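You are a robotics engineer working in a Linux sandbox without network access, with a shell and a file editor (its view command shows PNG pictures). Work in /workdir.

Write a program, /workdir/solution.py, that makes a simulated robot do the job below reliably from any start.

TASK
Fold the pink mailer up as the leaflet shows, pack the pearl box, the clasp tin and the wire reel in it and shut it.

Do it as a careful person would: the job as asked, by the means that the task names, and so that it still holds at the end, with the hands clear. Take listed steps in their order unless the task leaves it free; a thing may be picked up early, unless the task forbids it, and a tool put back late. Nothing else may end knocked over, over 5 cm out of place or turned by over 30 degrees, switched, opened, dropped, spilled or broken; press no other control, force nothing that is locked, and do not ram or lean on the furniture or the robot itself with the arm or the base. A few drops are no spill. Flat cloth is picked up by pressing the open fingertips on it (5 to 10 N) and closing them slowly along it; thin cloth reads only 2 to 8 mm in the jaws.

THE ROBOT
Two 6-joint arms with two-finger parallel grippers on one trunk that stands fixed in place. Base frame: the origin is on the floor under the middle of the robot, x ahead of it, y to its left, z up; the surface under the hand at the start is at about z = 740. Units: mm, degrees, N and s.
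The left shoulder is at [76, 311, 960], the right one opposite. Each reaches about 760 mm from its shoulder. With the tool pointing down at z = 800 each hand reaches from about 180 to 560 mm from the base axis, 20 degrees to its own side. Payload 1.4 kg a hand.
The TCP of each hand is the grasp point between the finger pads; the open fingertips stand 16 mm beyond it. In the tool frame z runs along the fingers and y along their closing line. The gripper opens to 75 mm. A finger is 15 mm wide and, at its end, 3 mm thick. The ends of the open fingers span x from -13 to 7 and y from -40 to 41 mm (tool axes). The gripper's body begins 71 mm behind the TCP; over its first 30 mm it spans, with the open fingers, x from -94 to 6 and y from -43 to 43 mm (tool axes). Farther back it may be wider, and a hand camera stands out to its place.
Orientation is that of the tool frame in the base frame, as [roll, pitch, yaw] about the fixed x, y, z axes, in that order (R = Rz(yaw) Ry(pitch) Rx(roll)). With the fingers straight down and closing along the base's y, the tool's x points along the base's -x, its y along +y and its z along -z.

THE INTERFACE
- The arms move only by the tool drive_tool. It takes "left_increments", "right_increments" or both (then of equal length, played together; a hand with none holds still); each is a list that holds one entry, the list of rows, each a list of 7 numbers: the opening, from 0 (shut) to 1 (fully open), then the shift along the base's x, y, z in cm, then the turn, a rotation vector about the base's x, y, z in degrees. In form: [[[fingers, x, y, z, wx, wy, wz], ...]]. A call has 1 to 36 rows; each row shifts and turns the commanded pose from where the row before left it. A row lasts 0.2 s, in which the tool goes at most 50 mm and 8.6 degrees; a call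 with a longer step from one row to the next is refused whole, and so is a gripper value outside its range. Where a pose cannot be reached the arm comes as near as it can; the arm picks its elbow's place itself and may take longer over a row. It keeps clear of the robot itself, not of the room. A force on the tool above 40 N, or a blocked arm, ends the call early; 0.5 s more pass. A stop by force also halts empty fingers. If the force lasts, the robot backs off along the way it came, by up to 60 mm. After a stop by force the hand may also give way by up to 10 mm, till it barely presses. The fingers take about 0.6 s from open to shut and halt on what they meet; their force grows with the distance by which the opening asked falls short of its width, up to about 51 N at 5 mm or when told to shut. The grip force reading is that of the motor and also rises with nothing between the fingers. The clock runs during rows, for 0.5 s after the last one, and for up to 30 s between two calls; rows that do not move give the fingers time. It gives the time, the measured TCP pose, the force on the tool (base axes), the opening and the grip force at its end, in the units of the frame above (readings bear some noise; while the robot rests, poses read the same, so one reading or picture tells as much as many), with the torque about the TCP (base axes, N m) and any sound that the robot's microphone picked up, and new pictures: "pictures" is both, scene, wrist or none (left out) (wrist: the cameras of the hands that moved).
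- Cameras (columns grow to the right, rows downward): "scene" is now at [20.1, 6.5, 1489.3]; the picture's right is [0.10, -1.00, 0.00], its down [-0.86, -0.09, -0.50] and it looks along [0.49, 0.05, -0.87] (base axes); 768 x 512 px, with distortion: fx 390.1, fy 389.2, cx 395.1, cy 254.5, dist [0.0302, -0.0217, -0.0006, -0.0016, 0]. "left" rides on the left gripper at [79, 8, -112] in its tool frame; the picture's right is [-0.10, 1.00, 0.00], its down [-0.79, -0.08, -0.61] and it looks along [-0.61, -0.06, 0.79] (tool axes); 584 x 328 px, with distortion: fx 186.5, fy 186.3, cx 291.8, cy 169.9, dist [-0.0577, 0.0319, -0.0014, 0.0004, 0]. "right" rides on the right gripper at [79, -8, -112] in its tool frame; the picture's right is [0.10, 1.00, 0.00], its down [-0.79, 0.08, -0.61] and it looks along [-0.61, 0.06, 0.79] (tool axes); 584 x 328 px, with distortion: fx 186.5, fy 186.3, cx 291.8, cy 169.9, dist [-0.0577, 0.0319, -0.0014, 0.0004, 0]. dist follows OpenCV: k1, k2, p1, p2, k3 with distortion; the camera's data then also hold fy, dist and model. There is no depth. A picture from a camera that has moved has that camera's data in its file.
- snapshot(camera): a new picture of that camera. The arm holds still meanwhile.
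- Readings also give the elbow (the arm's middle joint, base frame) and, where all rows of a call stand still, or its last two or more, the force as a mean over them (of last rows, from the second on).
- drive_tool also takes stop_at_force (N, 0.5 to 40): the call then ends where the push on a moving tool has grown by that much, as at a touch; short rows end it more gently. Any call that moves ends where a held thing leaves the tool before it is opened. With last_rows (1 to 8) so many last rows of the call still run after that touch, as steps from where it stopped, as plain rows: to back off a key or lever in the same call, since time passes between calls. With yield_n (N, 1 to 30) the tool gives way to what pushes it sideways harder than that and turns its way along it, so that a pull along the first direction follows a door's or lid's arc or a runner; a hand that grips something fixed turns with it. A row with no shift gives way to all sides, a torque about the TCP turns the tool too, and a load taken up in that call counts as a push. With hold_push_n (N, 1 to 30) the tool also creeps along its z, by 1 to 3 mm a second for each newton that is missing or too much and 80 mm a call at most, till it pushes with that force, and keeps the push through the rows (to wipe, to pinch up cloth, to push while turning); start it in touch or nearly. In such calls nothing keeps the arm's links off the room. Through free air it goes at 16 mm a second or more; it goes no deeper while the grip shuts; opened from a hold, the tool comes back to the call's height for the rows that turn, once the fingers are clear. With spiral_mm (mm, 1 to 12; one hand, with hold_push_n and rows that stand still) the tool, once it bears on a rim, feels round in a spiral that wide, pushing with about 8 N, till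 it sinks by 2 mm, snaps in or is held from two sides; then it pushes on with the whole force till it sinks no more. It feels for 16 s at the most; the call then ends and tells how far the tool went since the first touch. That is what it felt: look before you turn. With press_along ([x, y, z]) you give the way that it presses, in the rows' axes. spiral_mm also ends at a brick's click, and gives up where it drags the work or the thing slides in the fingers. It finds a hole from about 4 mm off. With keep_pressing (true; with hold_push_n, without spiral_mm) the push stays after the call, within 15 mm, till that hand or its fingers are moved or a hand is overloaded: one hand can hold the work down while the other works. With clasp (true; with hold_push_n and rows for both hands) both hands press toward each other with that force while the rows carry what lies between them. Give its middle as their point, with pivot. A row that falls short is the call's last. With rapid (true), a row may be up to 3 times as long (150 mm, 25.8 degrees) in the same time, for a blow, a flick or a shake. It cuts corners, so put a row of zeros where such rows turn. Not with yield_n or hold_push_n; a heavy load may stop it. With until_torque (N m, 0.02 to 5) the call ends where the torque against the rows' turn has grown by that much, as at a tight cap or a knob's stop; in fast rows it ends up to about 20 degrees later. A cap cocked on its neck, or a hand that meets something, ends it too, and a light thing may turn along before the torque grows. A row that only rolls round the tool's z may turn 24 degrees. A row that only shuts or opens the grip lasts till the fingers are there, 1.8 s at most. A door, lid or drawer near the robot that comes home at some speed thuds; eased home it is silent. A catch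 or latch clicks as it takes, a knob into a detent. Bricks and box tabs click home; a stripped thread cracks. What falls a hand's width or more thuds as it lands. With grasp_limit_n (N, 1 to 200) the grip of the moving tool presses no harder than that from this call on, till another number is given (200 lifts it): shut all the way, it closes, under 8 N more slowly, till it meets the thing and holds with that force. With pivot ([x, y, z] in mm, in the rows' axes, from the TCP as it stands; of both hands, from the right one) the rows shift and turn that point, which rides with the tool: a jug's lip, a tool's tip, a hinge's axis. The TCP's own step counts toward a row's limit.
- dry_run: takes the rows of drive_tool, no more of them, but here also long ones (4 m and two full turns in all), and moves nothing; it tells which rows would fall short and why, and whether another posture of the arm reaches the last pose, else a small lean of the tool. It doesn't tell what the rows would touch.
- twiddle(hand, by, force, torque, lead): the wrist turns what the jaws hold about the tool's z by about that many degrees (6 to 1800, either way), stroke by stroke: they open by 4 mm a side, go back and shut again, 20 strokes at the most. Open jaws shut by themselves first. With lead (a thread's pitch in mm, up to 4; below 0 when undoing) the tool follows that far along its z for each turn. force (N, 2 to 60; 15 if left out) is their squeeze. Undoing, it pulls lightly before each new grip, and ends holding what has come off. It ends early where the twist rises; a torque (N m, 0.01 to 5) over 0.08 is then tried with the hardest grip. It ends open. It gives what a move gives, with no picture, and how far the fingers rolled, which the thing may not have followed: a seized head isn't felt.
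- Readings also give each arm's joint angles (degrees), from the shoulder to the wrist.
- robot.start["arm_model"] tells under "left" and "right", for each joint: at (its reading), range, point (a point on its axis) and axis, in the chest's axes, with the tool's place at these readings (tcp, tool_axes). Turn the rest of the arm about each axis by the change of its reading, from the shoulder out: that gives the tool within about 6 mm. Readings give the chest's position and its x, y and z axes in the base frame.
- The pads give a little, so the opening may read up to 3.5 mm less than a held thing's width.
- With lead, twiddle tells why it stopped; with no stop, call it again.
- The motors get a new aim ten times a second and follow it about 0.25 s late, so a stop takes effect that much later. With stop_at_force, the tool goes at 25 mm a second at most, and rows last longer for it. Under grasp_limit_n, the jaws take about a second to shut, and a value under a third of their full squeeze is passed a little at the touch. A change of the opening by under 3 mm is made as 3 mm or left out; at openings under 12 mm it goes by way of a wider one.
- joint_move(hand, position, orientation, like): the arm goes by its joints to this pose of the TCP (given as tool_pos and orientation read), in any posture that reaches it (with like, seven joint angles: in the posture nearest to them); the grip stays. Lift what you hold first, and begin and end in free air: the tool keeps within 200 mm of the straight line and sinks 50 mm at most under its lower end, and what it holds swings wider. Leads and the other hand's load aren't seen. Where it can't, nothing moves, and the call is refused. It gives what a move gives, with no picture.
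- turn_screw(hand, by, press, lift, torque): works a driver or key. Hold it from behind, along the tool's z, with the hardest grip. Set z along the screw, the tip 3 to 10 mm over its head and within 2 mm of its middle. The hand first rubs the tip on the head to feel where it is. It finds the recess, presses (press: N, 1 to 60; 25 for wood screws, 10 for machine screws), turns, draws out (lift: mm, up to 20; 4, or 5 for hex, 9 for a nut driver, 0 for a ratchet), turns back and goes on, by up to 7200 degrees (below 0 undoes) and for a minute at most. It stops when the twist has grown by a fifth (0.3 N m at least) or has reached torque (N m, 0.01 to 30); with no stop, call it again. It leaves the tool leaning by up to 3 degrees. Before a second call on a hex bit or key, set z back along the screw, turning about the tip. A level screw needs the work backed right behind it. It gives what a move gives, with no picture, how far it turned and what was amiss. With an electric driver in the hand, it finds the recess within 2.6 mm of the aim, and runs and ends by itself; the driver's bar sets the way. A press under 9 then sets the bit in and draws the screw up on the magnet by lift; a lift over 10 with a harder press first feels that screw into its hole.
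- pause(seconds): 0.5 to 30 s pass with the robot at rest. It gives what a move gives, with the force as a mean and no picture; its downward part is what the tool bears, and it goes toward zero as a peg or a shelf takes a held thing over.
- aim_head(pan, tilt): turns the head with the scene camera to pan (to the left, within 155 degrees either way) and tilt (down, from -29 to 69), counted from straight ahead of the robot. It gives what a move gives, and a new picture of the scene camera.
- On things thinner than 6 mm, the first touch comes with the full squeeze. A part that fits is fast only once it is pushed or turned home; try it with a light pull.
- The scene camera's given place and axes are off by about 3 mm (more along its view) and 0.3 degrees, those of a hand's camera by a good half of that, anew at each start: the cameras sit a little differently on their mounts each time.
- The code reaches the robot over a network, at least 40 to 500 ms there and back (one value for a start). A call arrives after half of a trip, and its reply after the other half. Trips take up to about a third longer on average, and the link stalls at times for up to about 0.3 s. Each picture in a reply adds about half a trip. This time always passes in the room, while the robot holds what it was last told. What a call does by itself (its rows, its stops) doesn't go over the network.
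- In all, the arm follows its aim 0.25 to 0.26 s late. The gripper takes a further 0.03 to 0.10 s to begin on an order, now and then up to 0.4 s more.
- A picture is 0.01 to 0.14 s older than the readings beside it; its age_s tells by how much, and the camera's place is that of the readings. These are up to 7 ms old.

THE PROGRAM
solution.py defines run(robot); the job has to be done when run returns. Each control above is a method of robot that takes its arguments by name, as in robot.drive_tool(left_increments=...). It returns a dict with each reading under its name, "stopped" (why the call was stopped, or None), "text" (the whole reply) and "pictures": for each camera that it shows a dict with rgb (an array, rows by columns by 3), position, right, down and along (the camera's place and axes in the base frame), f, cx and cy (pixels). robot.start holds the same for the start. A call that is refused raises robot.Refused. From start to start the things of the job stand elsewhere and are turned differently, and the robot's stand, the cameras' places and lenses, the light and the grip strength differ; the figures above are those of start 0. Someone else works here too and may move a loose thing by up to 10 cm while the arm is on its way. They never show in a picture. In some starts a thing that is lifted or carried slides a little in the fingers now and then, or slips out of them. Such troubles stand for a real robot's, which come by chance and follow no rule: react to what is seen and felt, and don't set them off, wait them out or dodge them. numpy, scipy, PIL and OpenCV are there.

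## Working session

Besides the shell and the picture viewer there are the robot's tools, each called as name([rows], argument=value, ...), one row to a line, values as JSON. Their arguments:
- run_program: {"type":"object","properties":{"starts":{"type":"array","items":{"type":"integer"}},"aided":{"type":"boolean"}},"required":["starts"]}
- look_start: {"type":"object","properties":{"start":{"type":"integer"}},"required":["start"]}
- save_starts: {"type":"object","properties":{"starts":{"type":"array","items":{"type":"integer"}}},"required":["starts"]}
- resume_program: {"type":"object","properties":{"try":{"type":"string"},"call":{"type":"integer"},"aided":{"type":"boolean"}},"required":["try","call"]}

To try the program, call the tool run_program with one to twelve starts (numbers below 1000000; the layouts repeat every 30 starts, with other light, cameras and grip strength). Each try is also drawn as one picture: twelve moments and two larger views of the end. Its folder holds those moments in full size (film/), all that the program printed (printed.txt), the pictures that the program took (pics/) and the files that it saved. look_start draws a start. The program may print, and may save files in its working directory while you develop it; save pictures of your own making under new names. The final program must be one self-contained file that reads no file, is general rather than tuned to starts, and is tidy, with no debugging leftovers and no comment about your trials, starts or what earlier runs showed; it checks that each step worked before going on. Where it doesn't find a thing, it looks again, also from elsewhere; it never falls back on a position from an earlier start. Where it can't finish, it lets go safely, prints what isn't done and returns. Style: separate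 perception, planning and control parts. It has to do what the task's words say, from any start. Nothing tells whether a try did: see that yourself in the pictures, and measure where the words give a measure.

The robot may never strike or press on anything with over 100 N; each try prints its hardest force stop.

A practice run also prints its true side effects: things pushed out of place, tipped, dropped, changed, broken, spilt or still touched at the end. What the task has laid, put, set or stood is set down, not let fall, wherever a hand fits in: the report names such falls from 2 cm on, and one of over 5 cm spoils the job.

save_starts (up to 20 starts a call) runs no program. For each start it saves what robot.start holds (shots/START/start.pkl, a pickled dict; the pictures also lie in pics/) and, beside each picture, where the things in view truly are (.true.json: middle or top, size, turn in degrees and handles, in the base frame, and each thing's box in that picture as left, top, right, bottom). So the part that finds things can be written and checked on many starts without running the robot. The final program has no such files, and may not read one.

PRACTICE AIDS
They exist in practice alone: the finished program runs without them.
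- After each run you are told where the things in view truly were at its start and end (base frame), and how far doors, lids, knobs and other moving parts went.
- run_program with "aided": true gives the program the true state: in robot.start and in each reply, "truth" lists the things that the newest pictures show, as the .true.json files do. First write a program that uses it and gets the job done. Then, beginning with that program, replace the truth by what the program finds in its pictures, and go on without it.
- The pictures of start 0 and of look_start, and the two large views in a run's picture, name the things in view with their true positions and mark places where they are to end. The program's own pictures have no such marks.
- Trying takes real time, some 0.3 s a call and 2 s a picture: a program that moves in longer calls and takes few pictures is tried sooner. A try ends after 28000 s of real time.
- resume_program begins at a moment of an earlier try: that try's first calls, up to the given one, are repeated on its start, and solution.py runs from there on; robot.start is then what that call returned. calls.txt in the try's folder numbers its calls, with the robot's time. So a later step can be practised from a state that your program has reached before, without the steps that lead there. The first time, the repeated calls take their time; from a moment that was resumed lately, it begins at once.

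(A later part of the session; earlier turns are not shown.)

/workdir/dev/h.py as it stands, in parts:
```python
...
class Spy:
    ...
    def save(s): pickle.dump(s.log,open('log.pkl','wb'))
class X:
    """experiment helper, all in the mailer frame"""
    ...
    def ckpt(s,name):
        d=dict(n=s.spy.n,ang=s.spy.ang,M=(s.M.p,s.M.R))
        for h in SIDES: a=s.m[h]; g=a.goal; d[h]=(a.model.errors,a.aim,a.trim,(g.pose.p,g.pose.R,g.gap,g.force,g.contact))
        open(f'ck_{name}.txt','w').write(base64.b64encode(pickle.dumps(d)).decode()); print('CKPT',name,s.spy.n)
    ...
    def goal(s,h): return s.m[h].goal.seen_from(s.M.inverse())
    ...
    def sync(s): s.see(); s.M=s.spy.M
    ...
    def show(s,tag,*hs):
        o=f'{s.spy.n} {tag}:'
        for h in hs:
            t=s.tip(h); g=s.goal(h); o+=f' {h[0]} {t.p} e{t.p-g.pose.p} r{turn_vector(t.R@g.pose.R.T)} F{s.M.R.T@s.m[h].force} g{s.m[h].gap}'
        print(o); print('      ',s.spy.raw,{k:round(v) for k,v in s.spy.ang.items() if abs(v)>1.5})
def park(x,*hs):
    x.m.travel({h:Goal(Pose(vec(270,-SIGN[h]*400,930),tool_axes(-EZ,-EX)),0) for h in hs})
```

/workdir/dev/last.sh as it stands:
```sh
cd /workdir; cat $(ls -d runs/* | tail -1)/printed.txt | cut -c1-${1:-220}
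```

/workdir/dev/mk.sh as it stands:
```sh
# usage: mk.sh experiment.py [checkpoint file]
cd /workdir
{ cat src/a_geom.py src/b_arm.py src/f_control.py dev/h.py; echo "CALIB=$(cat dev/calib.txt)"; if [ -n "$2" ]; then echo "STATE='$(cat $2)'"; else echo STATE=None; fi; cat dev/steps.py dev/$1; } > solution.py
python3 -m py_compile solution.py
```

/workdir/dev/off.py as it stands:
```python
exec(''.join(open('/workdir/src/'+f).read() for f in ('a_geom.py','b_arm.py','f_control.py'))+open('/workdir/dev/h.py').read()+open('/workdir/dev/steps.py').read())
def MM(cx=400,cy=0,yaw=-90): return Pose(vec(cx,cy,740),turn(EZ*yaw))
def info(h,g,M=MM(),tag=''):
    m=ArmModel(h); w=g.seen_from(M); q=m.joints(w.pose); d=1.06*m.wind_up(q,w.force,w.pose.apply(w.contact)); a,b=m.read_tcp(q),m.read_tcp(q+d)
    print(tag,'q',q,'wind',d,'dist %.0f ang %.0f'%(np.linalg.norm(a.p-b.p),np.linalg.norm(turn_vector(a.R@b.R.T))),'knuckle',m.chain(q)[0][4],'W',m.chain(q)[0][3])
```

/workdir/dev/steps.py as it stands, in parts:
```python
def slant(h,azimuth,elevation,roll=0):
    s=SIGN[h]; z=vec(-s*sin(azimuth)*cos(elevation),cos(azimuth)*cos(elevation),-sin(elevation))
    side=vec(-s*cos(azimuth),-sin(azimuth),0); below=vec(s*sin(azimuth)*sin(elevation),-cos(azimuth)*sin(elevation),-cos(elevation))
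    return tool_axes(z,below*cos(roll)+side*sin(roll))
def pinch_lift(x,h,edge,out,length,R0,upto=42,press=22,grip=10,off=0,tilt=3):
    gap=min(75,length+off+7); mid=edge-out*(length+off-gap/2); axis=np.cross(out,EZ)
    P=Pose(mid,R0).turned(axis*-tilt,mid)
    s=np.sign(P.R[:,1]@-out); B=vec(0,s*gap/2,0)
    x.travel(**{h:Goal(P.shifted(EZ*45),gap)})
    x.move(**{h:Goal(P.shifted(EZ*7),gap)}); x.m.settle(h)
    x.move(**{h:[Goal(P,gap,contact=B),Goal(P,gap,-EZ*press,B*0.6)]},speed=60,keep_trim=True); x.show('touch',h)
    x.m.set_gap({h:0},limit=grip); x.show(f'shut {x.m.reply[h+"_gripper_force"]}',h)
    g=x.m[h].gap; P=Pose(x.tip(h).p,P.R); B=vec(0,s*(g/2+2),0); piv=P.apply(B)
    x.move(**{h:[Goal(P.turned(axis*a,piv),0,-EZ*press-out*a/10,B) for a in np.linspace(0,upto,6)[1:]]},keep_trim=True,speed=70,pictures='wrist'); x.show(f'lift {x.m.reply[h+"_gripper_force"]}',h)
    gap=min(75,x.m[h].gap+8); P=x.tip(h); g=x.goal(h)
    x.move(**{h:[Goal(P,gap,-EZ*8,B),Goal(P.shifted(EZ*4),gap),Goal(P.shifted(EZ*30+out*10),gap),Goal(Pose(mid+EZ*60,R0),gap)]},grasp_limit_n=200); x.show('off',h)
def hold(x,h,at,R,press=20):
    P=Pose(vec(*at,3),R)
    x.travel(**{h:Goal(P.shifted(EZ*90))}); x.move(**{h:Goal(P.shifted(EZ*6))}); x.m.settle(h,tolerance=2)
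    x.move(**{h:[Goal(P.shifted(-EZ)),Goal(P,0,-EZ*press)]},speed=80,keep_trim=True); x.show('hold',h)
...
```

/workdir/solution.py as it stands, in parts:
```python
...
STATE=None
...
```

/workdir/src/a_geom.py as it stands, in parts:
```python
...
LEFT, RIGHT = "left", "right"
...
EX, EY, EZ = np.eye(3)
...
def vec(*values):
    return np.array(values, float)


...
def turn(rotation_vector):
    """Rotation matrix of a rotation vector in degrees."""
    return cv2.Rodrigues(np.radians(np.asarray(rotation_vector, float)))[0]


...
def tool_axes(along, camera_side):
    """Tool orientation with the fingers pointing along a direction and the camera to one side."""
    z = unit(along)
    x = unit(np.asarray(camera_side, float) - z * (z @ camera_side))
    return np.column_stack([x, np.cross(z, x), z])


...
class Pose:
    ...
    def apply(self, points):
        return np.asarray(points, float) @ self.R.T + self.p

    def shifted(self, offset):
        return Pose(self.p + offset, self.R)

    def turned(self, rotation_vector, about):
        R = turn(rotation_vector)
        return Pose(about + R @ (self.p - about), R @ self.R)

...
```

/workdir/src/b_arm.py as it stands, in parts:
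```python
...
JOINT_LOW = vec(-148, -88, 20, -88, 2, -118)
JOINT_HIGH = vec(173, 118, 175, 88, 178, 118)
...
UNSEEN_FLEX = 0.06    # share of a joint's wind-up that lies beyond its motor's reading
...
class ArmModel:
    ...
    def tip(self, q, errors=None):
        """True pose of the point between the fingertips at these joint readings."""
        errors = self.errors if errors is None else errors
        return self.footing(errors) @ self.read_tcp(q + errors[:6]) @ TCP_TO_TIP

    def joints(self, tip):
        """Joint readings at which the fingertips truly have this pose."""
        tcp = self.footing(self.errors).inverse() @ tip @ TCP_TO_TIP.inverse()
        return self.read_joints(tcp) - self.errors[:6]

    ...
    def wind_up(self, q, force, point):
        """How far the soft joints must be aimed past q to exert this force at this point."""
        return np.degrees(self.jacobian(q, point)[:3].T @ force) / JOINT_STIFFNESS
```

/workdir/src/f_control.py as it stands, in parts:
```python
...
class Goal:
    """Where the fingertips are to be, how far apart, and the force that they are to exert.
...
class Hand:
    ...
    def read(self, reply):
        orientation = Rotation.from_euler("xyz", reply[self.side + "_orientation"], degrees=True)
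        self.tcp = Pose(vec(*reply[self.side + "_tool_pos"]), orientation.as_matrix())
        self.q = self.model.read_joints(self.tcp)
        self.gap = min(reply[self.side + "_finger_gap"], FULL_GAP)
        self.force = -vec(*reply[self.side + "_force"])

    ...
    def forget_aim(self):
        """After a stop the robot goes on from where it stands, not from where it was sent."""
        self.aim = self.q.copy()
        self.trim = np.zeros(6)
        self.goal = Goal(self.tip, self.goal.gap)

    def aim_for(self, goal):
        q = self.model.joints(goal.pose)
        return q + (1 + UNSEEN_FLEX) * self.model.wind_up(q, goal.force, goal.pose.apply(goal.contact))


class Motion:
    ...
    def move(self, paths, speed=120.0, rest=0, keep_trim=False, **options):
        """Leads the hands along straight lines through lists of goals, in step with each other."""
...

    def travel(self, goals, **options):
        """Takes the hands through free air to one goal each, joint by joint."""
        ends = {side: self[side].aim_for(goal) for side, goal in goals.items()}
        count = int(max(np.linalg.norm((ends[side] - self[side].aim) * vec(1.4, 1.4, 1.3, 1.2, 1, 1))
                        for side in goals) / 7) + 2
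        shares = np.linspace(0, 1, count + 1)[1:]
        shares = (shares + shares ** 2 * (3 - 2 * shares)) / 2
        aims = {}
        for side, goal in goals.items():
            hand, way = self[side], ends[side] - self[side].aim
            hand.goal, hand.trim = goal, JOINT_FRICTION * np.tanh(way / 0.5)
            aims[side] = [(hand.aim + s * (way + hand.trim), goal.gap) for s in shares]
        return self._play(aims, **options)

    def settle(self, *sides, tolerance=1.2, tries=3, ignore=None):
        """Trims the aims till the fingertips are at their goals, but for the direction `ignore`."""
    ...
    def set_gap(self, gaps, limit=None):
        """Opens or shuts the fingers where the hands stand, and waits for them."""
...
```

View /workdir/pics/leaf.png

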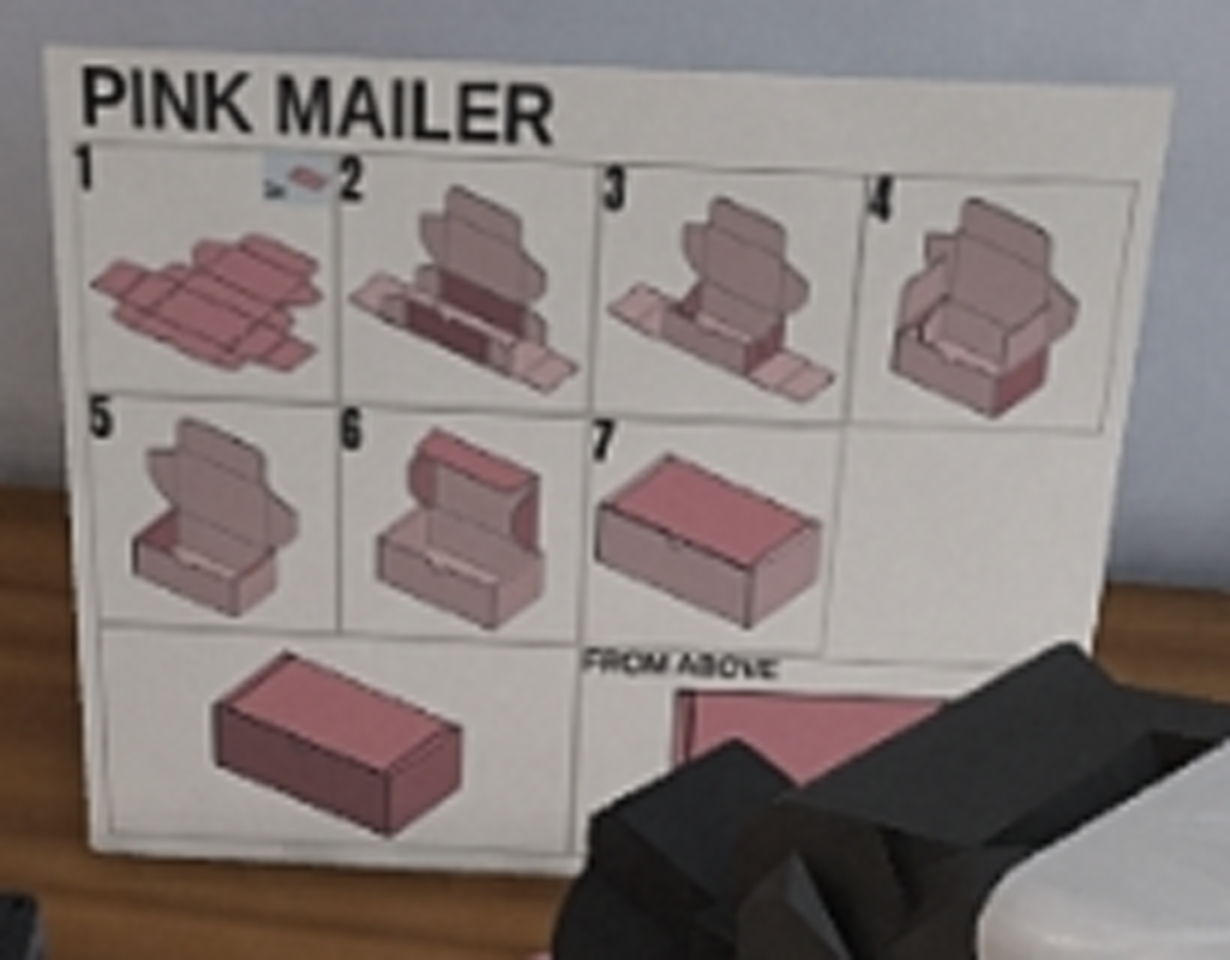

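View /workdir/runs/016_start8/film.png

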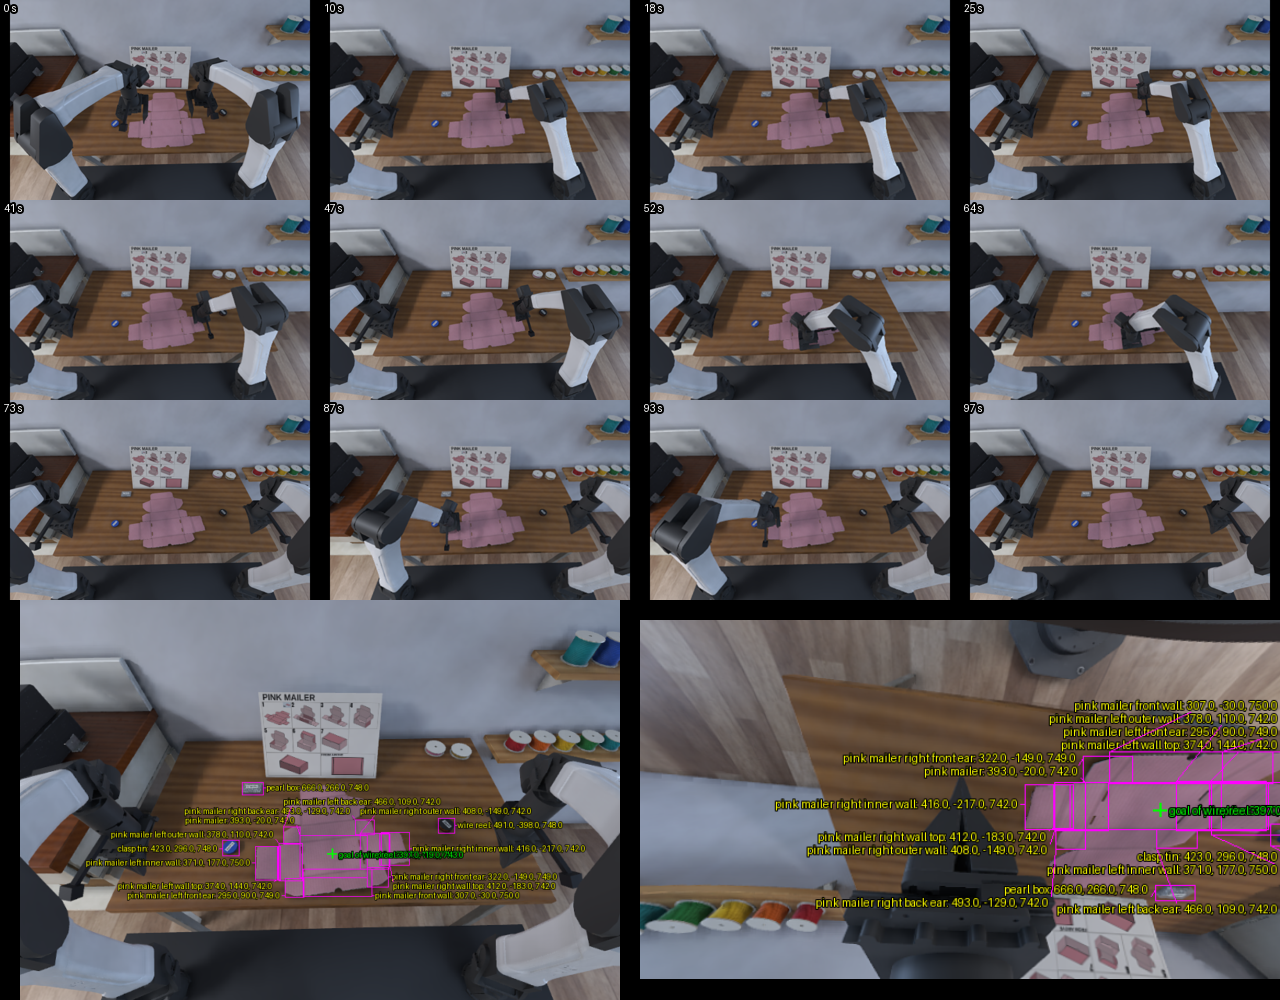

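```bash
cd /workdir; cat > dev/t.py <<'E'
exec(open('/workdir/dev/off.py').read())
for cx in (380,410):
  for el in (50,58,65):
    for az in (0,):
      for fy in (0,5):
        R=slant(RIGHT,az,el)
        info(RIGHT,Goal(Pose(vec(112,190,0),R),0,vec(0,fy,-16)),MM(cx),f'{cx} wing el{el} fy{fy}')
  for el in (60,70,80):
        R=slant(RIGHT,0,el)
        info(RIGHT,Goal(Pose(vec(121,80,0),R),0,vec(0,0,-20)),MM(cx),f'{cx} ear el{el}')
E
python3 dev/t.py
```

```text
380 wing el50 fy0 q [ 23.6  51.4  90.8   0.2 104.9  18.5] wind [ 0.   6.3  3.8 11.5 -2.5 -0. ] dist 131 ang 22 knuckle [ 489.7 -112.   909.1] W [ 448.4 -130.1  967.8]
380 wing el50 fy5 q [ 23.6  51.4  90.8   0.2 104.9  18.5] wind [-0.7  5.6  2.5  5.2 -0.8 -0. ] dist 91 ang 13 knuckle [ 489.7 -112.   909.1] W [ 448.4 -130.1  967.8]
380 wing el58 fy0 q [ 22.5  55.2  78.9  15.8 101.7  19.3] wind [ 0.   6.4  3.7  8.6 -1.8 -0. ] dist 117 ang 19 knuckle [ 514.  -112.   918.7] W [ 479.8 -126.2  982.8]
380 wing el58 fy5 q [ 22.5  55.2  78.9  15.8 101.7  19.3] wind [-0.7  5.6  2.4  1.8 -0.  -0. ] dist 78 ang 10 knuckle [ 514.  -112.   918.7] W [ 479.8 -126.2  982.8]
380 wing el65 fy0 q [21.5 60.6 66.  30.  98.9 19.7] wind [ 0.   6.4  3.6  5.9 -1.1 -0. ] dist 103 ang 16 knuckle [ 536.2 -112.   924.2] W [ 508.8 -122.8  992.1]
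380 wing el65 fy5 q [21.5 60.6 66.  30.  98.9 19.7] wind [-0.7  5.6  2.3 -1.2  0.8 -0. ] dist 68 ang 7 knuckle [ 536.2 -112.   924.2] W [ 508.8 -122.8  992.1]
380 ear el60 q [ 27.1  38.3 111.2   3.2 103.2  23.9] wind [ 0.   6.3  3.9  9.5 -2.4  0. ] dist 113 ang 20 knuckle [ 410.3 -121.   920.5] W [ 380.1 -136.4  986.3]
380 ear el70 q [25.1 43.2 98.7 19.8 98.3 23.7] wind [ 0.   6.3  3.6  4.8 -0.9 -0. ] dist 91 ang 15 knuckle [ 442.4 -121.   926.4] W [ 421.4 -130.8  996.7]
380 ear el80 q [23.3 50.3 84.1 36.3 93.9 23. ] wind [ 0.   6.3  3.3 -0.2  0.7  0. ] dist 72 ang 9 knuckle [ 475.  -121.   926.6] W [ 464.2 -125.7  999.7]
410 wing el50 fy0 q [ 22.2  56.5  80.4   5.2 104.1  17.4] wind [ 0.   6.7  4.  11.6 -2.3 -0. ] dist 138 ang 22 knuckle [ 519.7 -112.   909.1] W [ 477.7 -129.2  967.6]
410 wing el50 fy5 q [ 22.2  56.5  80.4   5.2 104.1  17.4] wind [-0.7  5.9  2.7  5.2 -0.8 -0. ] dist 99 ang 14 knuckle [ 519.7 -112.   909.1] W [ 477.7 -129.2  967.6]
410 wing el58 fy0 q [ 21.2  61.5  66.5  21.8 101.1  18.2] wind [ 0.   6.7  3.9  8.7 -1.7  0. ] dist 123 ang 19 knuckle [ 544.  -112.   918.7] W [ 509.3 -125.5  982.6]
410 wing el58 fy5 q [ 21.2  61.5  66.5  21.8 101.1  18.2] wind [-0.7  5.9  2.7  1.8 -0.   0. ] dist 85 ang 10 knuckle [ 544.  -112.   918.7] W [ 509.3 -125.5  982.6]
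410 wing el65 fy0 q [20.4 68.8 49.5 38.1 98.5 18.6] wind [ 0.   6.7  3.7  6.  -1.   0. ] dist 109 ang 16 knuckle [ 566.2 -112.   924.2] W [ 538.4 -122.3  992. ]
410 wing el65 fy5 q [20.4 68.8 49.5 38.1 98.5 18.6] wind [-0.7  5.9  2.6 -1.2  0.7 -0. ] dist 75 ang 7 knuckle [ 566.2 -112.   924.2] W [ 538.4 -122.3  992. ]
410 ear el60 q [ 25.2  42.5 103.2   6.7 102.3  22.2] wind [ 0.   6.8  4.1  9.6 -2.3 -0. ] dist 119 ang 21 knuckle [ 440.3 -121.   920.5] W [ 409.3 -135.6  986.1]
410 ear el70 q [23.5 48.  89.4 24.1 97.8 22.2] wind [ 0.   6.8  3.8  4.8 -0.8  0. ] dist 97 ang 15 knuckle [ 472.4 -121.   926.4] W [ 450.9 -130.3  996.6]
410 ear el80 q [21.9 56.2 72.7 41.8 93.7 21.6] wind [ 0.   6.8  3.4 -0.2  0.7 -0. ] dist 79 ang 10 knuckle [ 505.  -121.   926.6] W [ 493.9 -125.5  999.7]
```

```bash
cd /workdir; python3 - <<'E'
s=open('dev/steps.py').read()
a=s.index('def pinch_lift'); b=s.index('def hold')
s=s[:a]+'''def pinch_lift(x,h,edge,out,length,R0,upto=42,press=22,grip=10,off=0,tilt=3,push=vec(0,0,0)):
    gap=min(75,length+off+7); mid=edge-out*(length+off-gap/2); axis=np.cross(out,EZ)
    P=Pose(mid,R0).turned(axis*-tilt,mid)
    s=np.sign(P.R[:,1]@-out); B=vec(0,s*gap/2,0); F=-EZ*press+push
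    x.travel(**{h:Goal(P.shifted(EZ*55),gap)})
    x.move(**{h:Goal(P.shifted(EZ*7),gap)}); x.m.settle(h)
    x.move(**{h:[Goal(P,gap,contact=B),Goal(P,gap,F,B*0.6)]},speed=60,keep_trim=True); x.show('touch',h)
    x.m.set_gap({h:0},limit=grip); x.show(f'shut {x.m.reply[h+"_gripper_force"]}',h)
    g=x.m[h].gap; P=Pose(x.tip(h).p,P.R); B=vec(0,s*(g/2+2),0); piv=P.apply(B)
    x.move(**{h:[Goal(P.turned(axis*a,piv),0,F-out*a/10*0,B) for a in np.linspace(0,upto,6)[1:]]},keep_trim=True,speed=70,pictures='wrist'); x.show(f'lift {x.m.reply[h+"_gripper_force"]}',h)
    gap=min(75,x.m[h].gap+10); Q=P.turned(axis*(upto-26),piv)
    x.move(**{h:[Goal(P.turned(axis*(upto-13),piv),0,F*0.7,B),Goal(Q,0,F*0.2,B),Goal(Q.shifted(EZ*2),gap),Goal(Q.shifted(EZ*5),gap),Goal(Q.shifted(EZ*30),gap),Goal(Pose(mid+EZ*70,R0),gap)]},keep_trim=True,speed=80); x.show('off',h)
'''+s[b:]
open('dev/steps.py','w').write(s)
E
cat > dev/e9.py <<'E'
def run(robot):
    x=X(robot,8,STATE)
    try:
        park(x,LEFT,RIGHT); x.sync()
        pinch_lift(x,RIGHT,vec(138,190,0),EX,51,slant(RIGHT,0,62),50,press=20,push=EY*4); x.sync()
        pinch_lift(x,RIGHT,vec(230,0,0),EX,62,slant(RIGHT,0,75),55); x.sync()
        pinch_lift(x,RIGHT,vec(50,-119.5,0),-EY,63,turn(EY*15)@tool_axes(-EZ,EX),48); park(x,RIGHT); x.sync()
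        pinch_lift(x,LEFT,vec(-230,0,0),-EX,62,slant(LEFT,0,75),55); park(x,LEFT); x.sync(); x.show('end'); x.ckpt('pinched')
    finally: x.spy.save()
E
sh dev/mk.sh e9.py
cat > dev/t.py <<'E'
exec(open('/workdir/dev/off.py').read())
for cx in (380,410):
  for lean in (0,15,25):
    for a in (0,25,48,55):
      P=Pose(vec(50,-88,0),turn(EY*lean)@tool_axes(-EZ,EX)).turned(np.cross(-EY,EZ)*a,vec(50,-58,0))
      info(RIGHT,Goal(P,0,vec(0,0,-22)),MM(cx),f'{cx} front lean{lean} a{a}')
E
python3 dev/t.py
```

```text
380 front lean0 a0 q [ 52.   39.7 105.7  34.5  90.  -38. ] wind [ 0.   5.3  2.5 -5.  -3.9  0. ] dist 46 ang 5 knuckle [292.   -2.8 921.2] W [292.   -2.8 995.2]
380 front lean0 a25 q [ 43.7  54.7  79.   65.   73.  -49.1] wind [  0.    5.4   1.8 -14.9   2.4  -2.7] dist 67 ang 9 knuckle [371.4  -2.8 916.9] W [388.5  13.5 987. ]
380 front lean0 a48 q [ 38.3  82.8  33.3 105.   62.6 -62.2] wind [  0.    5.4   1.1 -24.5   4.7  -4.7] dist 118 ang 21 knuckle [436.6  -2.8 883.5] W [474.8  27.3 939.3]
380 front lean0 a55 q [ 37.1  94.6  13.8 120.3  60.4 -66.6] wind [  0.    5.4   1.1 -25.2   4.6  -4.2] dist 123 ang 21 knuckle [442.1 -11.2 869.6] W [486.5  22.3 918.4]
380 front lean15 a0 q [ 47.   31.  120.4  17.5  79.8 -42. ] wind [ 0.   5.4  3.1  2.   0.1 -0. ] dist 64 ang 10 knuckle [292.  -51.3 927.2] W [282.3 -61.7 999.9]
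380 front lean15 a25 q [ 38.4  46.   93.8  50.5  62.8 -50.8] wind [ 0.   5.3  2.2 -9.9  6.6 -2.7] dist 55 ang 8 knuckle [373.9 -51.3 922.4] W [384.3 -43.1 995.2]
380 front lean15 a48 q [ 33.1  69.8  58.1  87.5  52.5 -62.5] wind [  0.    5.3   1.2 -21.2   8.4  -4.7] dist 104 ang 20 knuckle [441.1 -51.3 887.6] W [477.  -27.9 947.9]
380 front lean15 a55 q [ 32.   80.8  40.7 102.4  50.3 -66.7] wind [  0.    5.3   1.  -24.2   7.9  -5.2] dist 118 ang 23 knuckle [458.2 -51.3 872. ] W [501.7 -24.1 925.3]
380 front lean25 a0 q [ 43.   27.3 128.9   6.2  72.  -44.2] wind [ 0.   5.3  3.3  6.1  3.1 -0. ] dist 82 ang 15 knuckle [292.  -83.8 924.2] W [275.6 -99.1 994.7]
380 front lean25 a25 q [ 34.7  41.6 102.8  40.8  55.6 -51.3] wind [ 0.   5.3  2.3 -6.9  9.6 -2.7] dist 58 ang 10 knuckle [372.6 -83.8 919.6] W [378.2 -80.  993.3]
380 front lean25 a48 q [ 29.7  64.   70.   77.7  45.5 -62.3] wind [  0.    5.2   1.3 -18.8  11.   -4.7] dist 97 ang 19 knuckle [438.8 -83.8 885.5] W [472.6 -64.5 948.4]
380 front lean25 a55 q [ 28.7  73.1  56.7  91.   43.4 -66.4] wind [  0.    5.3   1.  -22.   10.3  -5.2] dist 110 ang 22 knuckle [455.7 -83.8 870.2] W [498.1 -60.6 926.2]
410 front lean0 a0 q [ 48.6  42.9  99.7  37.4  90.  -41.4] wind [ 0.   5.7  2.7 -4.7 -4.2 -0. ] dist 51 ang 6 knuckle [322.   -2.8 921.2] W [322.   -2.8 995.2]
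410 front lean0 a25 q [ 41.   59.8  68.8  70.8  73.9 -51.7] wind [  0.    5.7   1.9 -15.1   1.9  -2.7] dist 72 ang 9 knuckle [401.4  -2.8 916.9] W [419.9  13.3 986.7]
410 front lean0 a48 q [ 36.2  92.3  13.8 115.8  64.  -63.9] wind [  0.    5.8   1.4 -22.5   4.1  -3.7] dist 113 ang 18 knuckle [452.7 -12.9 884.2] W [492.6  16.2 939.3]
410 front lean0 a55 q [ 35.1  94.5  13.8 121.2  61.9 -68.1] wind [  0.    5.8   1.4 -22.2   4.1  -2.7] dist 113 ang 17 knuckle [451.5 -25.1 871.5] W [497.6   7.3 919.7]
410 front lean15 a0 q [ 43.5  34.4 114.3  20.9  79.2 -45.5] wind [ 0.   5.7  3.2  1.9  0.1 -0. ] dist 68 ang 11 knuckle [322.  -51.3 927.2] W [ 312.3  -60.5 1000. ]
410 front lean15 a25 q [ 35.9  50.7  84.6  56.2  63.3 -53.5] wind [  0.    5.7   2.3 -10.4   6.2  -2.7] dist 60 ang 8 knuckle [403.9 -51.3 922.4] W [416.  -42.6 994.9]
410 front lean15 a48 q [ 31.2  79.6  38.   99.   53.6 -64.5] wind [  0.    5.7   1.4 -21.7   7.8  -4.7] dist 109 ang 19 knuckle [471.1 -51.3 887.6] W [508.8 -28.5 947. ]
410 front lean15 a55 q [ 30.1  93.9  13.8 117.4  51.6 -68.4] wind [  0.    5.7   1.3 -23.    7.4  -4.1] dist 117 ang 20 knuckle [477.4 -57.5 872.8] W [522.7 -31.3 925.1]
410 front lean25 a0 q [ 39.5  30.7 122.6  10.2  71.  -47.7] wind [ 0.   5.7  3.4  5.7  3.3 -0. ] dist 85 ang 15 knuckle [322.  -83.8 924.2] W [305.8 -97.2 995.1]
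410 front lean25 a25 q [ 32.3  46.3  93.8  46.7  55.8 -54.2] wind [ 0.   5.6  2.4 -7.6  9.3 -2.7] dist 62 ang 10 knuckle [402.6 -83.8 919.6] W [410.1 -79.1 993.1]
410 front lean25 a48 q [ 27.9  71.4  55.   86.9  46.5 -64.4] wind [  0.    5.6   1.5 -19.5  10.5  -4.7] dist 102 ang 19 knuckle [468.8 -83.8 885.5] W [504.7 -64.8 947.4]
410 front lean25 a55 q [ 26.9  84.1  33.9 104.1  44.5 -68.3] wind [  0.    5.6   1.3 -22.6   9.8  -5.2] dist 116 ang 22 knuckle [485.7 -83.8 870.2] W [529.9 -61.3 925.1]
```

```bash
cd /workdir; sed -i 's/turn(EY\*15)@tool_axes(-EZ,EX),48/turn(EY*22)@tool_axes(-EZ,EX),43/' dev/e9.py; sh dev/mk.sh e9.py
```

```text
(no output)
```

run_program(starts=[8], aided=true)

```text
start 8: the program ran to its end; ended at 90 s after 34 calls; force stops 1, the hardest at 40 N; side effects: none; picture: runs/018_start8/film.png
truly, at the start (base frame, mm): pink mailer middle [394.0, -21.0, 741.0], turned -88.0 degrees; pearl box middle [666.0, 266.0, 748.0], turned 91.0 degrees; pink mailer inside top [398.0, -21.0, 743.0], turned -88.0 degrees; clasp tin middle [423.0, 296.0, 748.0], turned 148.0 degrees; wire reel middle [491.0, -398.0, 748.0], turned 29.0 degrees; pink mailer right wall top middle [400.0, -186.0, 741.0], turned to 0.0 degrees (shut 90.0, open 0.0); pink mailer right outer wall middle [399.0, -151.0, 741.0], turned to -0.0 degrees (shut 90.0, open 0.0); pink mailer right front ear middle [312.0, -144.0, 741.0], turned to -0.0 degrees (shut 90.0, open 0.0); pink mailer right inner wall middle [402.0, -220.0, 741.0], turned to 0.0 degrees (shut 90.0, open 0.0); pink mailer left front ear middle [303.0, 95.0, 741.0], turned to -0.0 degrees (shut 90.0, open 0.0); pink mailer left outer wall middle [389.0, 109.0, 741.0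], turned to -0.0 degrees (shut 90.0, open 0.0); pink mailer left wall top middle [387.0, 144.0, 741.0], turned to 0.0 degrees (shut 90.0, open 0.0); pink mailer right back ear middle [485.0, -138.0, 741.0], turned to 0.0 degrees (shut 90.0, open 0.0); pink mailer left inner wall middle [386.0, 178.0, 741.0], turned to 0.0 degrees (shut 90.0, open 0.0); pink mailer front wall middle [306.0, -25.0, 741.0], turned to 0.0 degrees (shut 90.0, open 0.0); pink mailer left back ear middle [476.0, 102.0, 741.0], turned to 0.0 degrees (shut 90.0, open 0.0)
truly, at the end (base frame, mm): pink mailer middle [383.0, -24.0, 742.0], turned -93.0 degrees; pearl box middle [666.0, 266.0, 748.0], turned 91.0 degrees; pink mailer inside top [387.0, -24.0, 743.0], turned -93.0 degrees; clasp tin middle [423.0, 296.0, 748.0], turned 148.0 degrees; wire reel middle [491.0, -398.0, 748.0], turned 29.0 degrees; pink mailer right inner wall middle [371.0, -222.0, 742.0], turned to 0.0 degrees (shut 90.0, open 0.0); pink mailer right wall top middle [373.0, -188.0, 742.0], turned to -0.0 degrees (shut 90.0, open 0.0); pink mailer left inner wall middle [394.0, 173.0, 753.0], turned to 22.4 degrees (shut 90.0, open 0.0); pink mailer right front ear middle [289.0, -138.0, 742.0], turned to 0.0 degrees (shut 90.0, open 0.0); pink mailer right outer wall middle [375.0, -153.0, 742.0], turned to 0.0 degrees (shut 90.0, open 0.0); pink mailer left wall top middle [393.0, 141.0, 742.0], turned to -0.9 degrees (shut 90.0, open 0.0); pink mailer left front ear middle [303.0, 101.0, 742.0], turned to 0.0 degrees (shut 90.0, open 0.0); pink mailer left outer wall middle [390.0, 106.0, 742.0], turned to 0.0 degrees (shut 90.0, open 0.0); pink mailer right back ear middle [462.0, -149.0, 742.0], turned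 to 0.2 degrees (shut 90.0, open 0.0); pink mailer left back ear middle [476.0, 91.0, 742.0], turned to 0.0 degrees (shut 90.0, open 0.0); pink mailer front wall middle [295.0, -18.0, 742.0], turned to 0.0 degrees (shut 90.0, open 0.0)
truly, parts that move: pink mailer right wall top turns from 90 (shut) to 0 (open) degrees: 0 at the start, -0.1 to 0 on the way, -0 at the end; pink mailer right outer wall turns from 90 (shut) to 0 (open) degrees: -0 at the start, -0 to 0.1 on the way, 0 at the end; pink mailer right front ear turns from 90 (shut) to 0 (open) degrees: -0 at the start, -0 to -0 on the way, 0 at the end; pink mailer right inner wall turns from 90 (shut) to 0 (open) degrees: 0 at the start, 0 to 0 on the way, 0 at the end; pink mailer left front ear turns from 90 (shut) to 0 (open) degrees: -0 at the start, -0 to -0 on the way, 0 at the end; pink mailer left outer wall turns from 90 (shut) to 0 (open) degrees: -0 at the start, -0.1 to -0 on the way, 0 at the end; pink mailer left wall top turns from 90 (shut) to 0 (open) degrees: 0 at the start, -0.9 to 0.2 on the way, -0.9 at the end; pink mailer right back ear turns from 90 (shut) to 0 (open) degrees: 0 at the start, 0 to 0.2 on the way, 0.2 at the end
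mm and 2.0 degrees)
   ! 18 right hand out of reach, approached as far as the arm can: row 1 (row 1: joint 3, 4 at its end (1 is at the shoulder); short by 21.0 mm and 7.0 degrees)
   ! 19 right hand out of reach, approached as far as the arm can: row 1 (row 1: joint 3, 4 at its end (1 is at the shoulder); short by 10.0 mm and 3.0 degrees)
19 touch: r [149.  146.7  62.5] e[0. 0. 0.] r[0. 0. 0.] F[-0.9  3.8  0.3] g69.7
       ([394.0, -26.0, 742.0], -88.0, 0) {}
20 shut 0.0: r [148.  148.6  65.4] e[-1.   1.9  2.9] r[0.6 0.3 0.4] F[ 0.3 -2.5 -1. ] g0.0
       ([394.0, -26.0, 742.0], -88.0, 0) {}
   MARGIN right [148.  148.6  66. ] [ 11.9  79.4  13.5  94.8  66.3 -78.3]
   MARGIN right [148.  148.7  66.3] [ 11.4  81.2  13.5 101.9  65.1 -79.4]
   MARGIN right [148.  148.9  66.5] [ 11.1  83.4  13.5 108.7  64.1 -80.5]
   MARGIN right [148.  149.   66.8] [ 10.7  85.7  13.5 115.4  63.2 -81.8]
   ! 21 right hand out of reach, approached as far as the arm can: row 2 (row 2: joint 3, 4 at its end (1 is at the shoulder); short by 7.0 mm and 5.0 degrees)
21 lift 0.0: r [146.3 148.8  65.8] e[0. 0. 0.] r[0. 0. 0.] F[ 1.4 -3.5 -1.4] g0.0
       ([394.0, -26.0, 742.0], -88.0, 0) {}
   MARGIN right [148.  148.8  66.4] [ 11.2  82.3  13.5 105.2  64.6 -79.9]
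   MARGIN right [148.  148.6  66. ] [ 11.9  79.4  13.5  94.6  66.3 -78.3]
   MARGIN right [148.  148.6  68. ] [ 11.9  79.1  13.5  94.8  66.3 -78.3]
   MARGIN right [148.  148.6  71. ] [ 11.9  78.8  13.5  95.1  66.3 -78.3]
   MARGIN right [148.  148.6  96. ] [ 11.8  76.2  13.5  97.8  66.3 -78.4]
   ! 22 right hand out of reach, approached as far as the arm can: row 14 (row 14: joint 4 at its end (1 is at the shoulder); short by 3.0 mm and 3.0 degrees)
22 off: r [160.4 113.1  35.4] e[0. 0. 0.] r[0. 0. 0.] F[ 0.3 -3.7 -6.6] g0.0
       ([393.0, -25.0, 741.0], -89.0, 0) {}
29 touch: l [-202.9    1.     2.3] e[-0.4  1.   2.3] r[ 0.5  1.4 -0.7] F[ -2.7  -0.2 -22.1] g68.9
       ([383.0, -28.0, 742.0], -93.0, 0) {}
30 shut 7.1: l [-206.    2.    3.] e[-3.5  2.   3. ] r[ 0.2  1.1 -0.5] F[ -0.3   0.9 -21.9] g55.4
       ([383.0, -24.0, 742.0], -93.0, 0) {}
31 lift 6.1: l [-190.5    0.2   29.3] e[ 4.1 -1.8  1.4] r[-1.3 -2.2  0.8] F[  2.    0.7 -23.2] g55.4
       ([383.0, -24.0, 742.0], -93.0, 0) {'innerL': 51}
32 off: l [-200.     2.    72.8] e[2.5 2.  2.8] r[ 0.4 -0.3 -0.5] F[-0.8 -2.   0.7] g65.6
       ([383.0, -24.0, 742.0], -93.0, 0) {'innerL': 22}
34 end:
       ([383.0, -24.0, 742.0], -93.0, 0) {'innerL': 22}
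CKPT pinched 34
```

```bash
cd /workdir; sh dev/last.sh 250 | head -30; cat runs/018*/calls.txt | head -20 | cut -c1-200
```

```text
5 touch: r [117.  192.5   4.6] e[1.  2.5 4.6] r[ 0.6 -0.8  0. ] F[  1.4   2.7 -22.8] g57.4
       ([394.0, -21.0, 742.0], -88.0, 0) {}
   ! 6 stopped in row 1 (right hand): the force on the tool passed its limit at 40 N (the readings are from after the stop); the commanded pose is now the measured one
6 shut 0.1: r [113.7 199.5   9. ] e[0. 0. 0.] r[0. 0. 0.] F[ 1.5 -0.8 -0.7] g47.7
       ([397.0, -21.0, 742.0], -87.0, 0) {}
   MARGIN right [108.5 199.5  25.9] [ 31.1  87.   13.5  64.5 134.1  16.4]
   MARGIN right [105.5 199.5  29.3] [ 33.5  88.9  13.5  68.7 143.   17.7]
7 lift 0.1: r [ 93.8 200.2   5.6] e[-11.7   0.6 -23.6] r[5.4 8.6 0.3] F[  2.6  -3.3 -18.5] g0.0
       ([393.0, -25.0, 742.0], -88.0, 0) {}
   MARGIN right [109.3 199.5  24.8] [ 30.3  83.5  19.8  60.2 131.4  16.2]
8 off: r [117.7 190.9  65.1] e[ 1.7  0.9 -4.9] r[-11.8  -3.1  -1.5] F[-1.4  3.4  1.7] g9.9
       ([394.0, -26.0, 742.0], -88.0, 0) {}
   ! 10 stopped in row 13 (right hand): the arm was blocked; the commanded pose is now the measured one
   ! 11 right hand out of reach, approached as far as the arm can: row 1 (row 1: joint 3 at its end (1 is at the shoulder); short by 23.0 mm and 1.0 degrees)
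   ! 12 right hand out of reach, approached as far as the arm can: row 1 (row 1: joint 3 at its end (1 is at the shoulder); short by 12.0 mm and 0.0 degrees)
12 touch: r [122.2 183.2  62.3] e[0. 0. 0.] r[0. 0. 0.] F[-1.5  2.8  1.3] g68.4
       ([394.0, -26.0, 742.0], -88.0, 0) {}
13 shut 0.5: r [122.3 183.3  62.1] e[ 0.   0.1 -0.2] r[-0.  -0.1  0.2] F[-0.4  3.6  2. ] g0.0
       ([394.0, -26.0, 742.0], -88.0, 0) {}
   MARGIN right [122.2 183.3  62.9] [ 23.6  79.7  13.5  76.3 113.1  19. ]
   MARGIN right [122.  183.3  63.2] [ 26.7  81.4  13.5  79.9 123.4  21.4]
   MARGIN right [121.8 183.3  63.5] [ 29.4  83.7  13.5  84.5 133.3  24.9]
   MARGIN right [121.5 183.3  63.8] [ 31.6  86.6  13.5  90.6 142.5  30.1]
14 lift 0.6: r [107.1 156.8  22.8] e[-14.4 -26.5 -41. ] r[ 6.6 13.7  3. ] F[  3.3  -7.9 -13. ] g0.0
       ([394.0, -26.0, 742.0], -88.0, 0) {}
   MARGIN right [121.8 183.3  63.5] [ 28.9  83.3  13.5  83.5 131.5  24.2]
   MARGIN right [122.1 183.3  63.1] [ 25.6  80.7  13.5  78.5 119.7  20.4]
   MARGIN right [122.1 183.3  65.1] [ 25.6  80.5  13.5  78.7 119.7  20.4]
   MARGIN right [122.1 183.3  68.1] [ 25.6  80.2  13.5  79.  119.7  20.4]
   MARGIN right [122.1 183.3  93.1] [ 25.5  77.6  13.5  81.6 119.7  20.4]
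1 3.8 s drive_tool
2 4.0 s snapshot
3 8.6 s drive_tool
4 9.9 s drive_tool
5 12.0 s drive_tool
6 13.4 s drive_tool
7 17.5 s drive_tool
8 21.1 s drive_tool
9 21.3 s snapshot
10 25.1 s drive_tool
11 26.0 s drive_tool
12 26.9 s drive_tool
13 32.4 s drive_tool
14 36.6 s drive_tool
15 42.5 s drive_tool
16 42.6 s snapshot
17 44.0 s drive_tool
18 44.9 s drive_tool
19 45.8 s drive_tool
20 51.5 s drive_tool
```

```bash
cd /workdir; cat > dev/t.py <<'E'
exec(open('/workdir/dev/off.py').read())
for cx in (410,):
 for cam in (EX,-EX):
  for lean in (0,15,25,35):
    for a in (0,30,60):
      P=Pose(vec(108,88,0),turn(EY*lean)@tool_axes(-EZ,cam)).turned(np.cross(EY,EZ)*a,vec(108,58,0))
      info(RIGHT,Goal(P,0,vec(0,0,-20),vec(0,0,0)),MM(cx),f'{cx} cam{cam[0]} lean{lean} a{a}')
E
python3 dev/t.py
```

```text
410 cam1.0 lean0 a0 q [ 28.6  64.8  56.8  58.4  90.  -61.4] wind [ 0.   6.9  3.3 -2.7 -5.   0. ] dist 80 ang 9 knuckle [498.  -60.8 921.2] W [498.  -60.8 995.2]
410 cam1.0 lean0 a30 q [ 34.9  43.7 103.1   7.9 106.6 -58.9] wind [ 0.   6.8  4.   9.6 -9.9  2.9] dist 126 ang 22 knuckle [403.4 -60.8 911.9] W [377.4 -78.9 978.8]
410 cam1.0 lean0 a60 q [ 42.   47.2 126.7 -46.1 125.4 -65.8] wind [  0.    6.4   3.5  17.4 -10.4   5. ] dist 140 ang 27 knuckle [326.1 -60.8 856.6] W [282.6 -99.9 902. ]
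410 cam1.0 lean15 a0 q [ 23.5  56.6  71.7  45.6  76.3 -65.7] wind [0.  7.  3.6 1.  0.1 0. ] dist 86 ang 12 knuckle [ 498.  -109.3  927.2] W [ 490.8 -112.4 1000.8]
410 cam1.0 lean15 a30 q [ 29.3  38.  114.3  -5.5  90.6 -65. ] wind [ 0.   6.9  4.4 14.9 -4.5  2.9] dist 149 ang 27 knuckle [ 400.4 -109.3  917.2] W [ 365.  -129.1  979.1]
410 cam1.0 lean15 a60 q [ 36.2  45.8 136.5 -62.1 106.5 -72.1] wind [ 0.   6.6  3.7 23.8 -5.8  5. ] dist 174 ang 34 knuckle [ 320.8 -109.3  859.6] W [ 269.2 -147.   896.9]
410 cam1.0 lean25 a0 q [ 19.9  53.5  78.6  38.9  66.6 -68.3] wind [ 0.   6.9  3.7  2.8  3.8 -0. ] dist 94 ang 14 knuckle [ 498.  -141.8  924.2] W [ 487.1 -145.7  997.3]
410 cam1.0 lean25 a30 q [ 24.8  36.5 119.3 -12.6  78.9 -68.2] wind [ 0.   6.9  4.5 17.3 -0.8  2.9] dist 161 ang 29 knuckle [ 401.9 -141.8  914.5] W [ 361.6 -160.4  973.7]
410 cam1.0 lean25 a60 q [ 31.   46.4 140.5 -69.9  92.4 -75.1] wind [ 0.   6.7  3.8 26.7 -2.9  5. ] dist 193 ang 38 knuckle [ 323.5 -141.8  858.1] W [ 267.  -175.7  891.6]
410 cam1.0 lean35 a0 q [ 16.1  52.1  83.8  33.1  56.6 -70.5] wind [ 0.   6.9  3.7  3.9  7.5 -0. ] dist 101 ang 16 knuckle [ 498.  -173.3  915.5] W [ 484.4 -177.2  988.1]
410 cam1.0 lean35 a30 q [ 20.1  36.8 122.3 -18.4  66.6 -71.1] wind [ 0.   6.9  4.5 18.4  2.9  2.9] dist 166 ang 31 knuckle [ 406.2 -173.3  907. ] W [ 362.2 -189.4  964.2]
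410 cam1.0 lean35 a60 q [ 25.1  48.  142.2 -75.4  77.3 -77.5] wind [ 0.   6.7  3.8 28.2 -0.3  5. ] dist 202 ang 40 knuckle [ 331.  -173.3  853.7] W [ 270.2 -201.7  884.8]
410 cam-1.0 lean0 a0 q [ 18.3  55.3  75.7  49.1  90.  108.3] wind [ 0.   6.9  3.6  1.8  5.4 -0. ] dist 92 ang 13 knuckle [ 498.  -155.2  921.2] W [ 498.  -155.2  995.2]
410 cam-1.0 lean0 a30 q [ 22.9  36.6 117.6  -2.3 101.2 110.1] wind [ 0.   6.9  4.5 16.6  0.9 -2.9] dist 157 ang 29 knuckle [ 403.4 -155.2  911.9] W [ 371.4 -168.7  977.3]
410 cam-1.0 lean0 a60 q [ 28.6  44.9 140.9 -62.5 114.5 105.2] wind [ 0.   6.7  3.9 27.  -2.2 -5. ] dist 197 ang 40 knuckle [ 326.1 -155.2  856.6] W [ 271.8 -184.8  897.2]
410 cam-1.0 lean15 a0 q [ 12.8  54.1  82.9  39.6  75.4 103.2] wind [ 0.   6.8  3.6  3.  10.9  0. ] dist 104 ang 17 knuckle [ 498.  -200.5  902.8] W [ 493.7 -201.5  976.7]
410 cam-1.0 lean15 a30 q [ 15.8  38.5 121.  -12.1  83.2 103.7] wind [ 0.   6.8  4.3 17.4  6.8 -2.9] dist 160 ang 29 knuckle [ 412.6 -200.5  896. ] W [ 374.2 -211.3  958.3]
410 cam-1.0 lean15 a60 q [ 19.4  48.5 141.5 -71.1  92.   99.6] wind [ 0.   6.7  3.7 27.8  2.4 -5. ] dist 198 ang 39 knuckle [ 342.  -200.5  847.4] W [ 280.9 -222.   883.1]
410 cam-1.0 lean25 a0 q [  9.4  55.3  85.5  34.8  65.4 100.4] wind [ 0.   6.7  3.4  3.1 14.3  0. ] dist 111 ang 19 knuckle [ 498.  -227.4  884.3] W [ 492.4 -228.3  958.1]
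410 cam-1.0 lean25 a30 q [ 11.4  41.9 120.4 -16.2  71.  100.4] wind [ 0.   6.7  4.1 16.5 10.4 -2.9] dist 153 ang 29 knuckle [ 421.8 -227.4  879.9] W [ 381.4 -235.5  941.4]
410 cam-1.0 lean25 a60 q [ 13.7  51.5 138.9 -72.7  77.   97. ] wind [ 0.   6.6  3.5 26.1  4.9 -5. ] dist 183 ang 36 knuckle [ 358.1 -227.4  838.1] W [ 294.4 -242.9  872.5]
410 cam-1.0 lean35 a0 q [ 6.4 58.  86.5 31.  55.3 97.8] wind [ 0.   6.6  3.2  2.6 17.2  0. ] dist 116 ang 21 knuckle [ 498.  -250.6  861.4] W [ 492.2 -251.2  935.1]
410 cam-1.0 lean35 a30 q [  7.5  46.6 117.9 -18.7  59.   97.6] wind [ 0.   6.6  3.7 14.6 13.4 -2.9] dist 143 ang 27 knuckle [ 433.3 -250.6  860.1] W [ 392.1 -256.   921.3]
410 cam-1.0 lean35 a60 q [  8.8  54.8 134.3 -71.7  62.8  95. ] wind [ 0.   6.5  3.2 23.3  7.  -5. ] dist 160 ang 32 knuckle [ 377.9 -250.6  826.7] W [ 313.  -260.7  860.8]
```

```bash
cd /workdir; python3 - <<'E'
s=open('src/f_control.py').read()
s=s.replace('''        q = self.model.joints(goal.pose)
        return q + (1 + UNSEEN_FLEX) * self.model.wind_up(q, goal.force, goal.pose.apply(goal.contact))
''','''        q = self.model.joints(goal.pose)
        q = q + (1 + UNSEEN_FLEX) * self.model.wind_up(q, goal.force, goal.pose.apply(goal.contact))
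        return np.clip(q, JOINT_LOW + 2, JOINT_HIGH - 2)
''')
s=s.replace('''    def travel(self, goals, **options):
        """Takes the hands through free air to one goal each, joint by joint."""
        ends =''','''    def travel(self, goals, **options):
        """Takes the hands through free air to one goal each, joint by joint."""
        for _ in range(3):
            arrived = self._swing(goals, **options)
            astray = [side for side in goals if np.abs(self[side].aim - self[side].q).max() > 1.2]
            for side in astray:
                self[side].forget_aim()
            if not arrived or not astray:
                break
        return arrived

    def _swing(self, goals, **options):
        ends =''')
open('src/f_control.py','w').write(s)
s=open('dev/steps.py').read()
a=s.index('def pinch_lift'); b=s.index('def hold')
s=s[:a]+'''def pressing(R,press,most=0.25):
    z=R[:,2]; hor=vec(z[0],z[1],0)/max(-z[2],0.1); n=np.linalg.norm(hor)
    return press*(hor*min(1,most/max(n,1e-6))-EZ)
def pinch_lift(x,h,edge,out,length,R0,upto=42,press=20,grip=10,off=0,tilt=3,end=16):
    gap=min(75,length+off+7); mid=edge-out*(length+off-gap/2); axis=np.cross(out,EZ)
    P=Pose(mid,R0).turned(axis*-tilt,mid)
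    s=np.sign(P.R[:,1]@-out); B=vec(0,s*gap/2,0)
    x.travel(**{h:Goal(P.shifted(EZ*55),gap)})
    x.move(**{h:Goal(P.shifted(EZ*7),gap)}); x.m.settle(h)
    x.move(**{h:[Goal(P,gap,contact=B),Goal(P,gap,pressing(P.R,press,0.15),B*0.6)]},speed=60,keep_trim=True); x.show('touch',h)
    x.m.set_gap({h:0},limit=grip); x.show(f'shut {x.m.reply[h+"_gripper_force"]}',h)
    g=x.m[h].gap; P=Pose(x.tip(h).p,P.R); B=vec(0,s*(g/2+2),0); piv=P.apply(B)
    def at(a,f): Q=P.turned(axis*a,piv); return Goal(Q,0,pressing(Q.R,f),B)
    x.move(**{h:[at(a,press+(end-press)*a/upto) for a in np.linspace(0,upto,6)[1:]]},keep_trim=True,speed=70,pictures='wrist'); x.show(f'lift {x.m.reply[h+"_gripper_force"]}',h)
    gap=min(75,x.m[h].gap+10); Q=P.turned(axis*(upto-26),piv)
    x.move(**{h:[at(upto-13,end*0.8),at(upto-26,3),Goal(Q.shifted(EZ*2),gap),Goal(Q.shifted(EZ*5),gap),Goal(Q.shifted(-Q.R[:,2]*30),gap),Goal(Q.shifted(-Q.R[:,2]*70),gap)]},keep_trim=True,speed=80); x.show('off',h)
'''+s[b:]
open('dev/steps.py','w').write(s)
E
cat > dev/e9.py <<'E'
def run(robot):
    x=X(robot,8,STATE)
    try:
        park(x,LEFT,RIGHT); x.sync()
        pinch_lift(x,RIGHT,vec(230,0,0),EX,62,slant(RIGHT,0,70),52); x.sync()
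        pinch_lift(x,RIGHT,vec(50,-119.5,0),-EY,63,turn(EY*22)@tool_axes(-EZ,EX),43); x.sync()
        pinch_lift(x,RIGHT,vec(108,118,0),EY,58,turn(EY*10)@tool_axes(-EZ,EX),55); park(x,RIGHT); x.sync()
        pinch_lift(x,LEFT,vec(-230,0,0),-EX,62,slant(LEFT,0,70),52); park(x,LEFT); x.sync(); x.show('end'); x.ckpt('pinched')
    finally: x.spy.save()
E
sh dev/mk.sh e9.py
```

```text
(no output)
```

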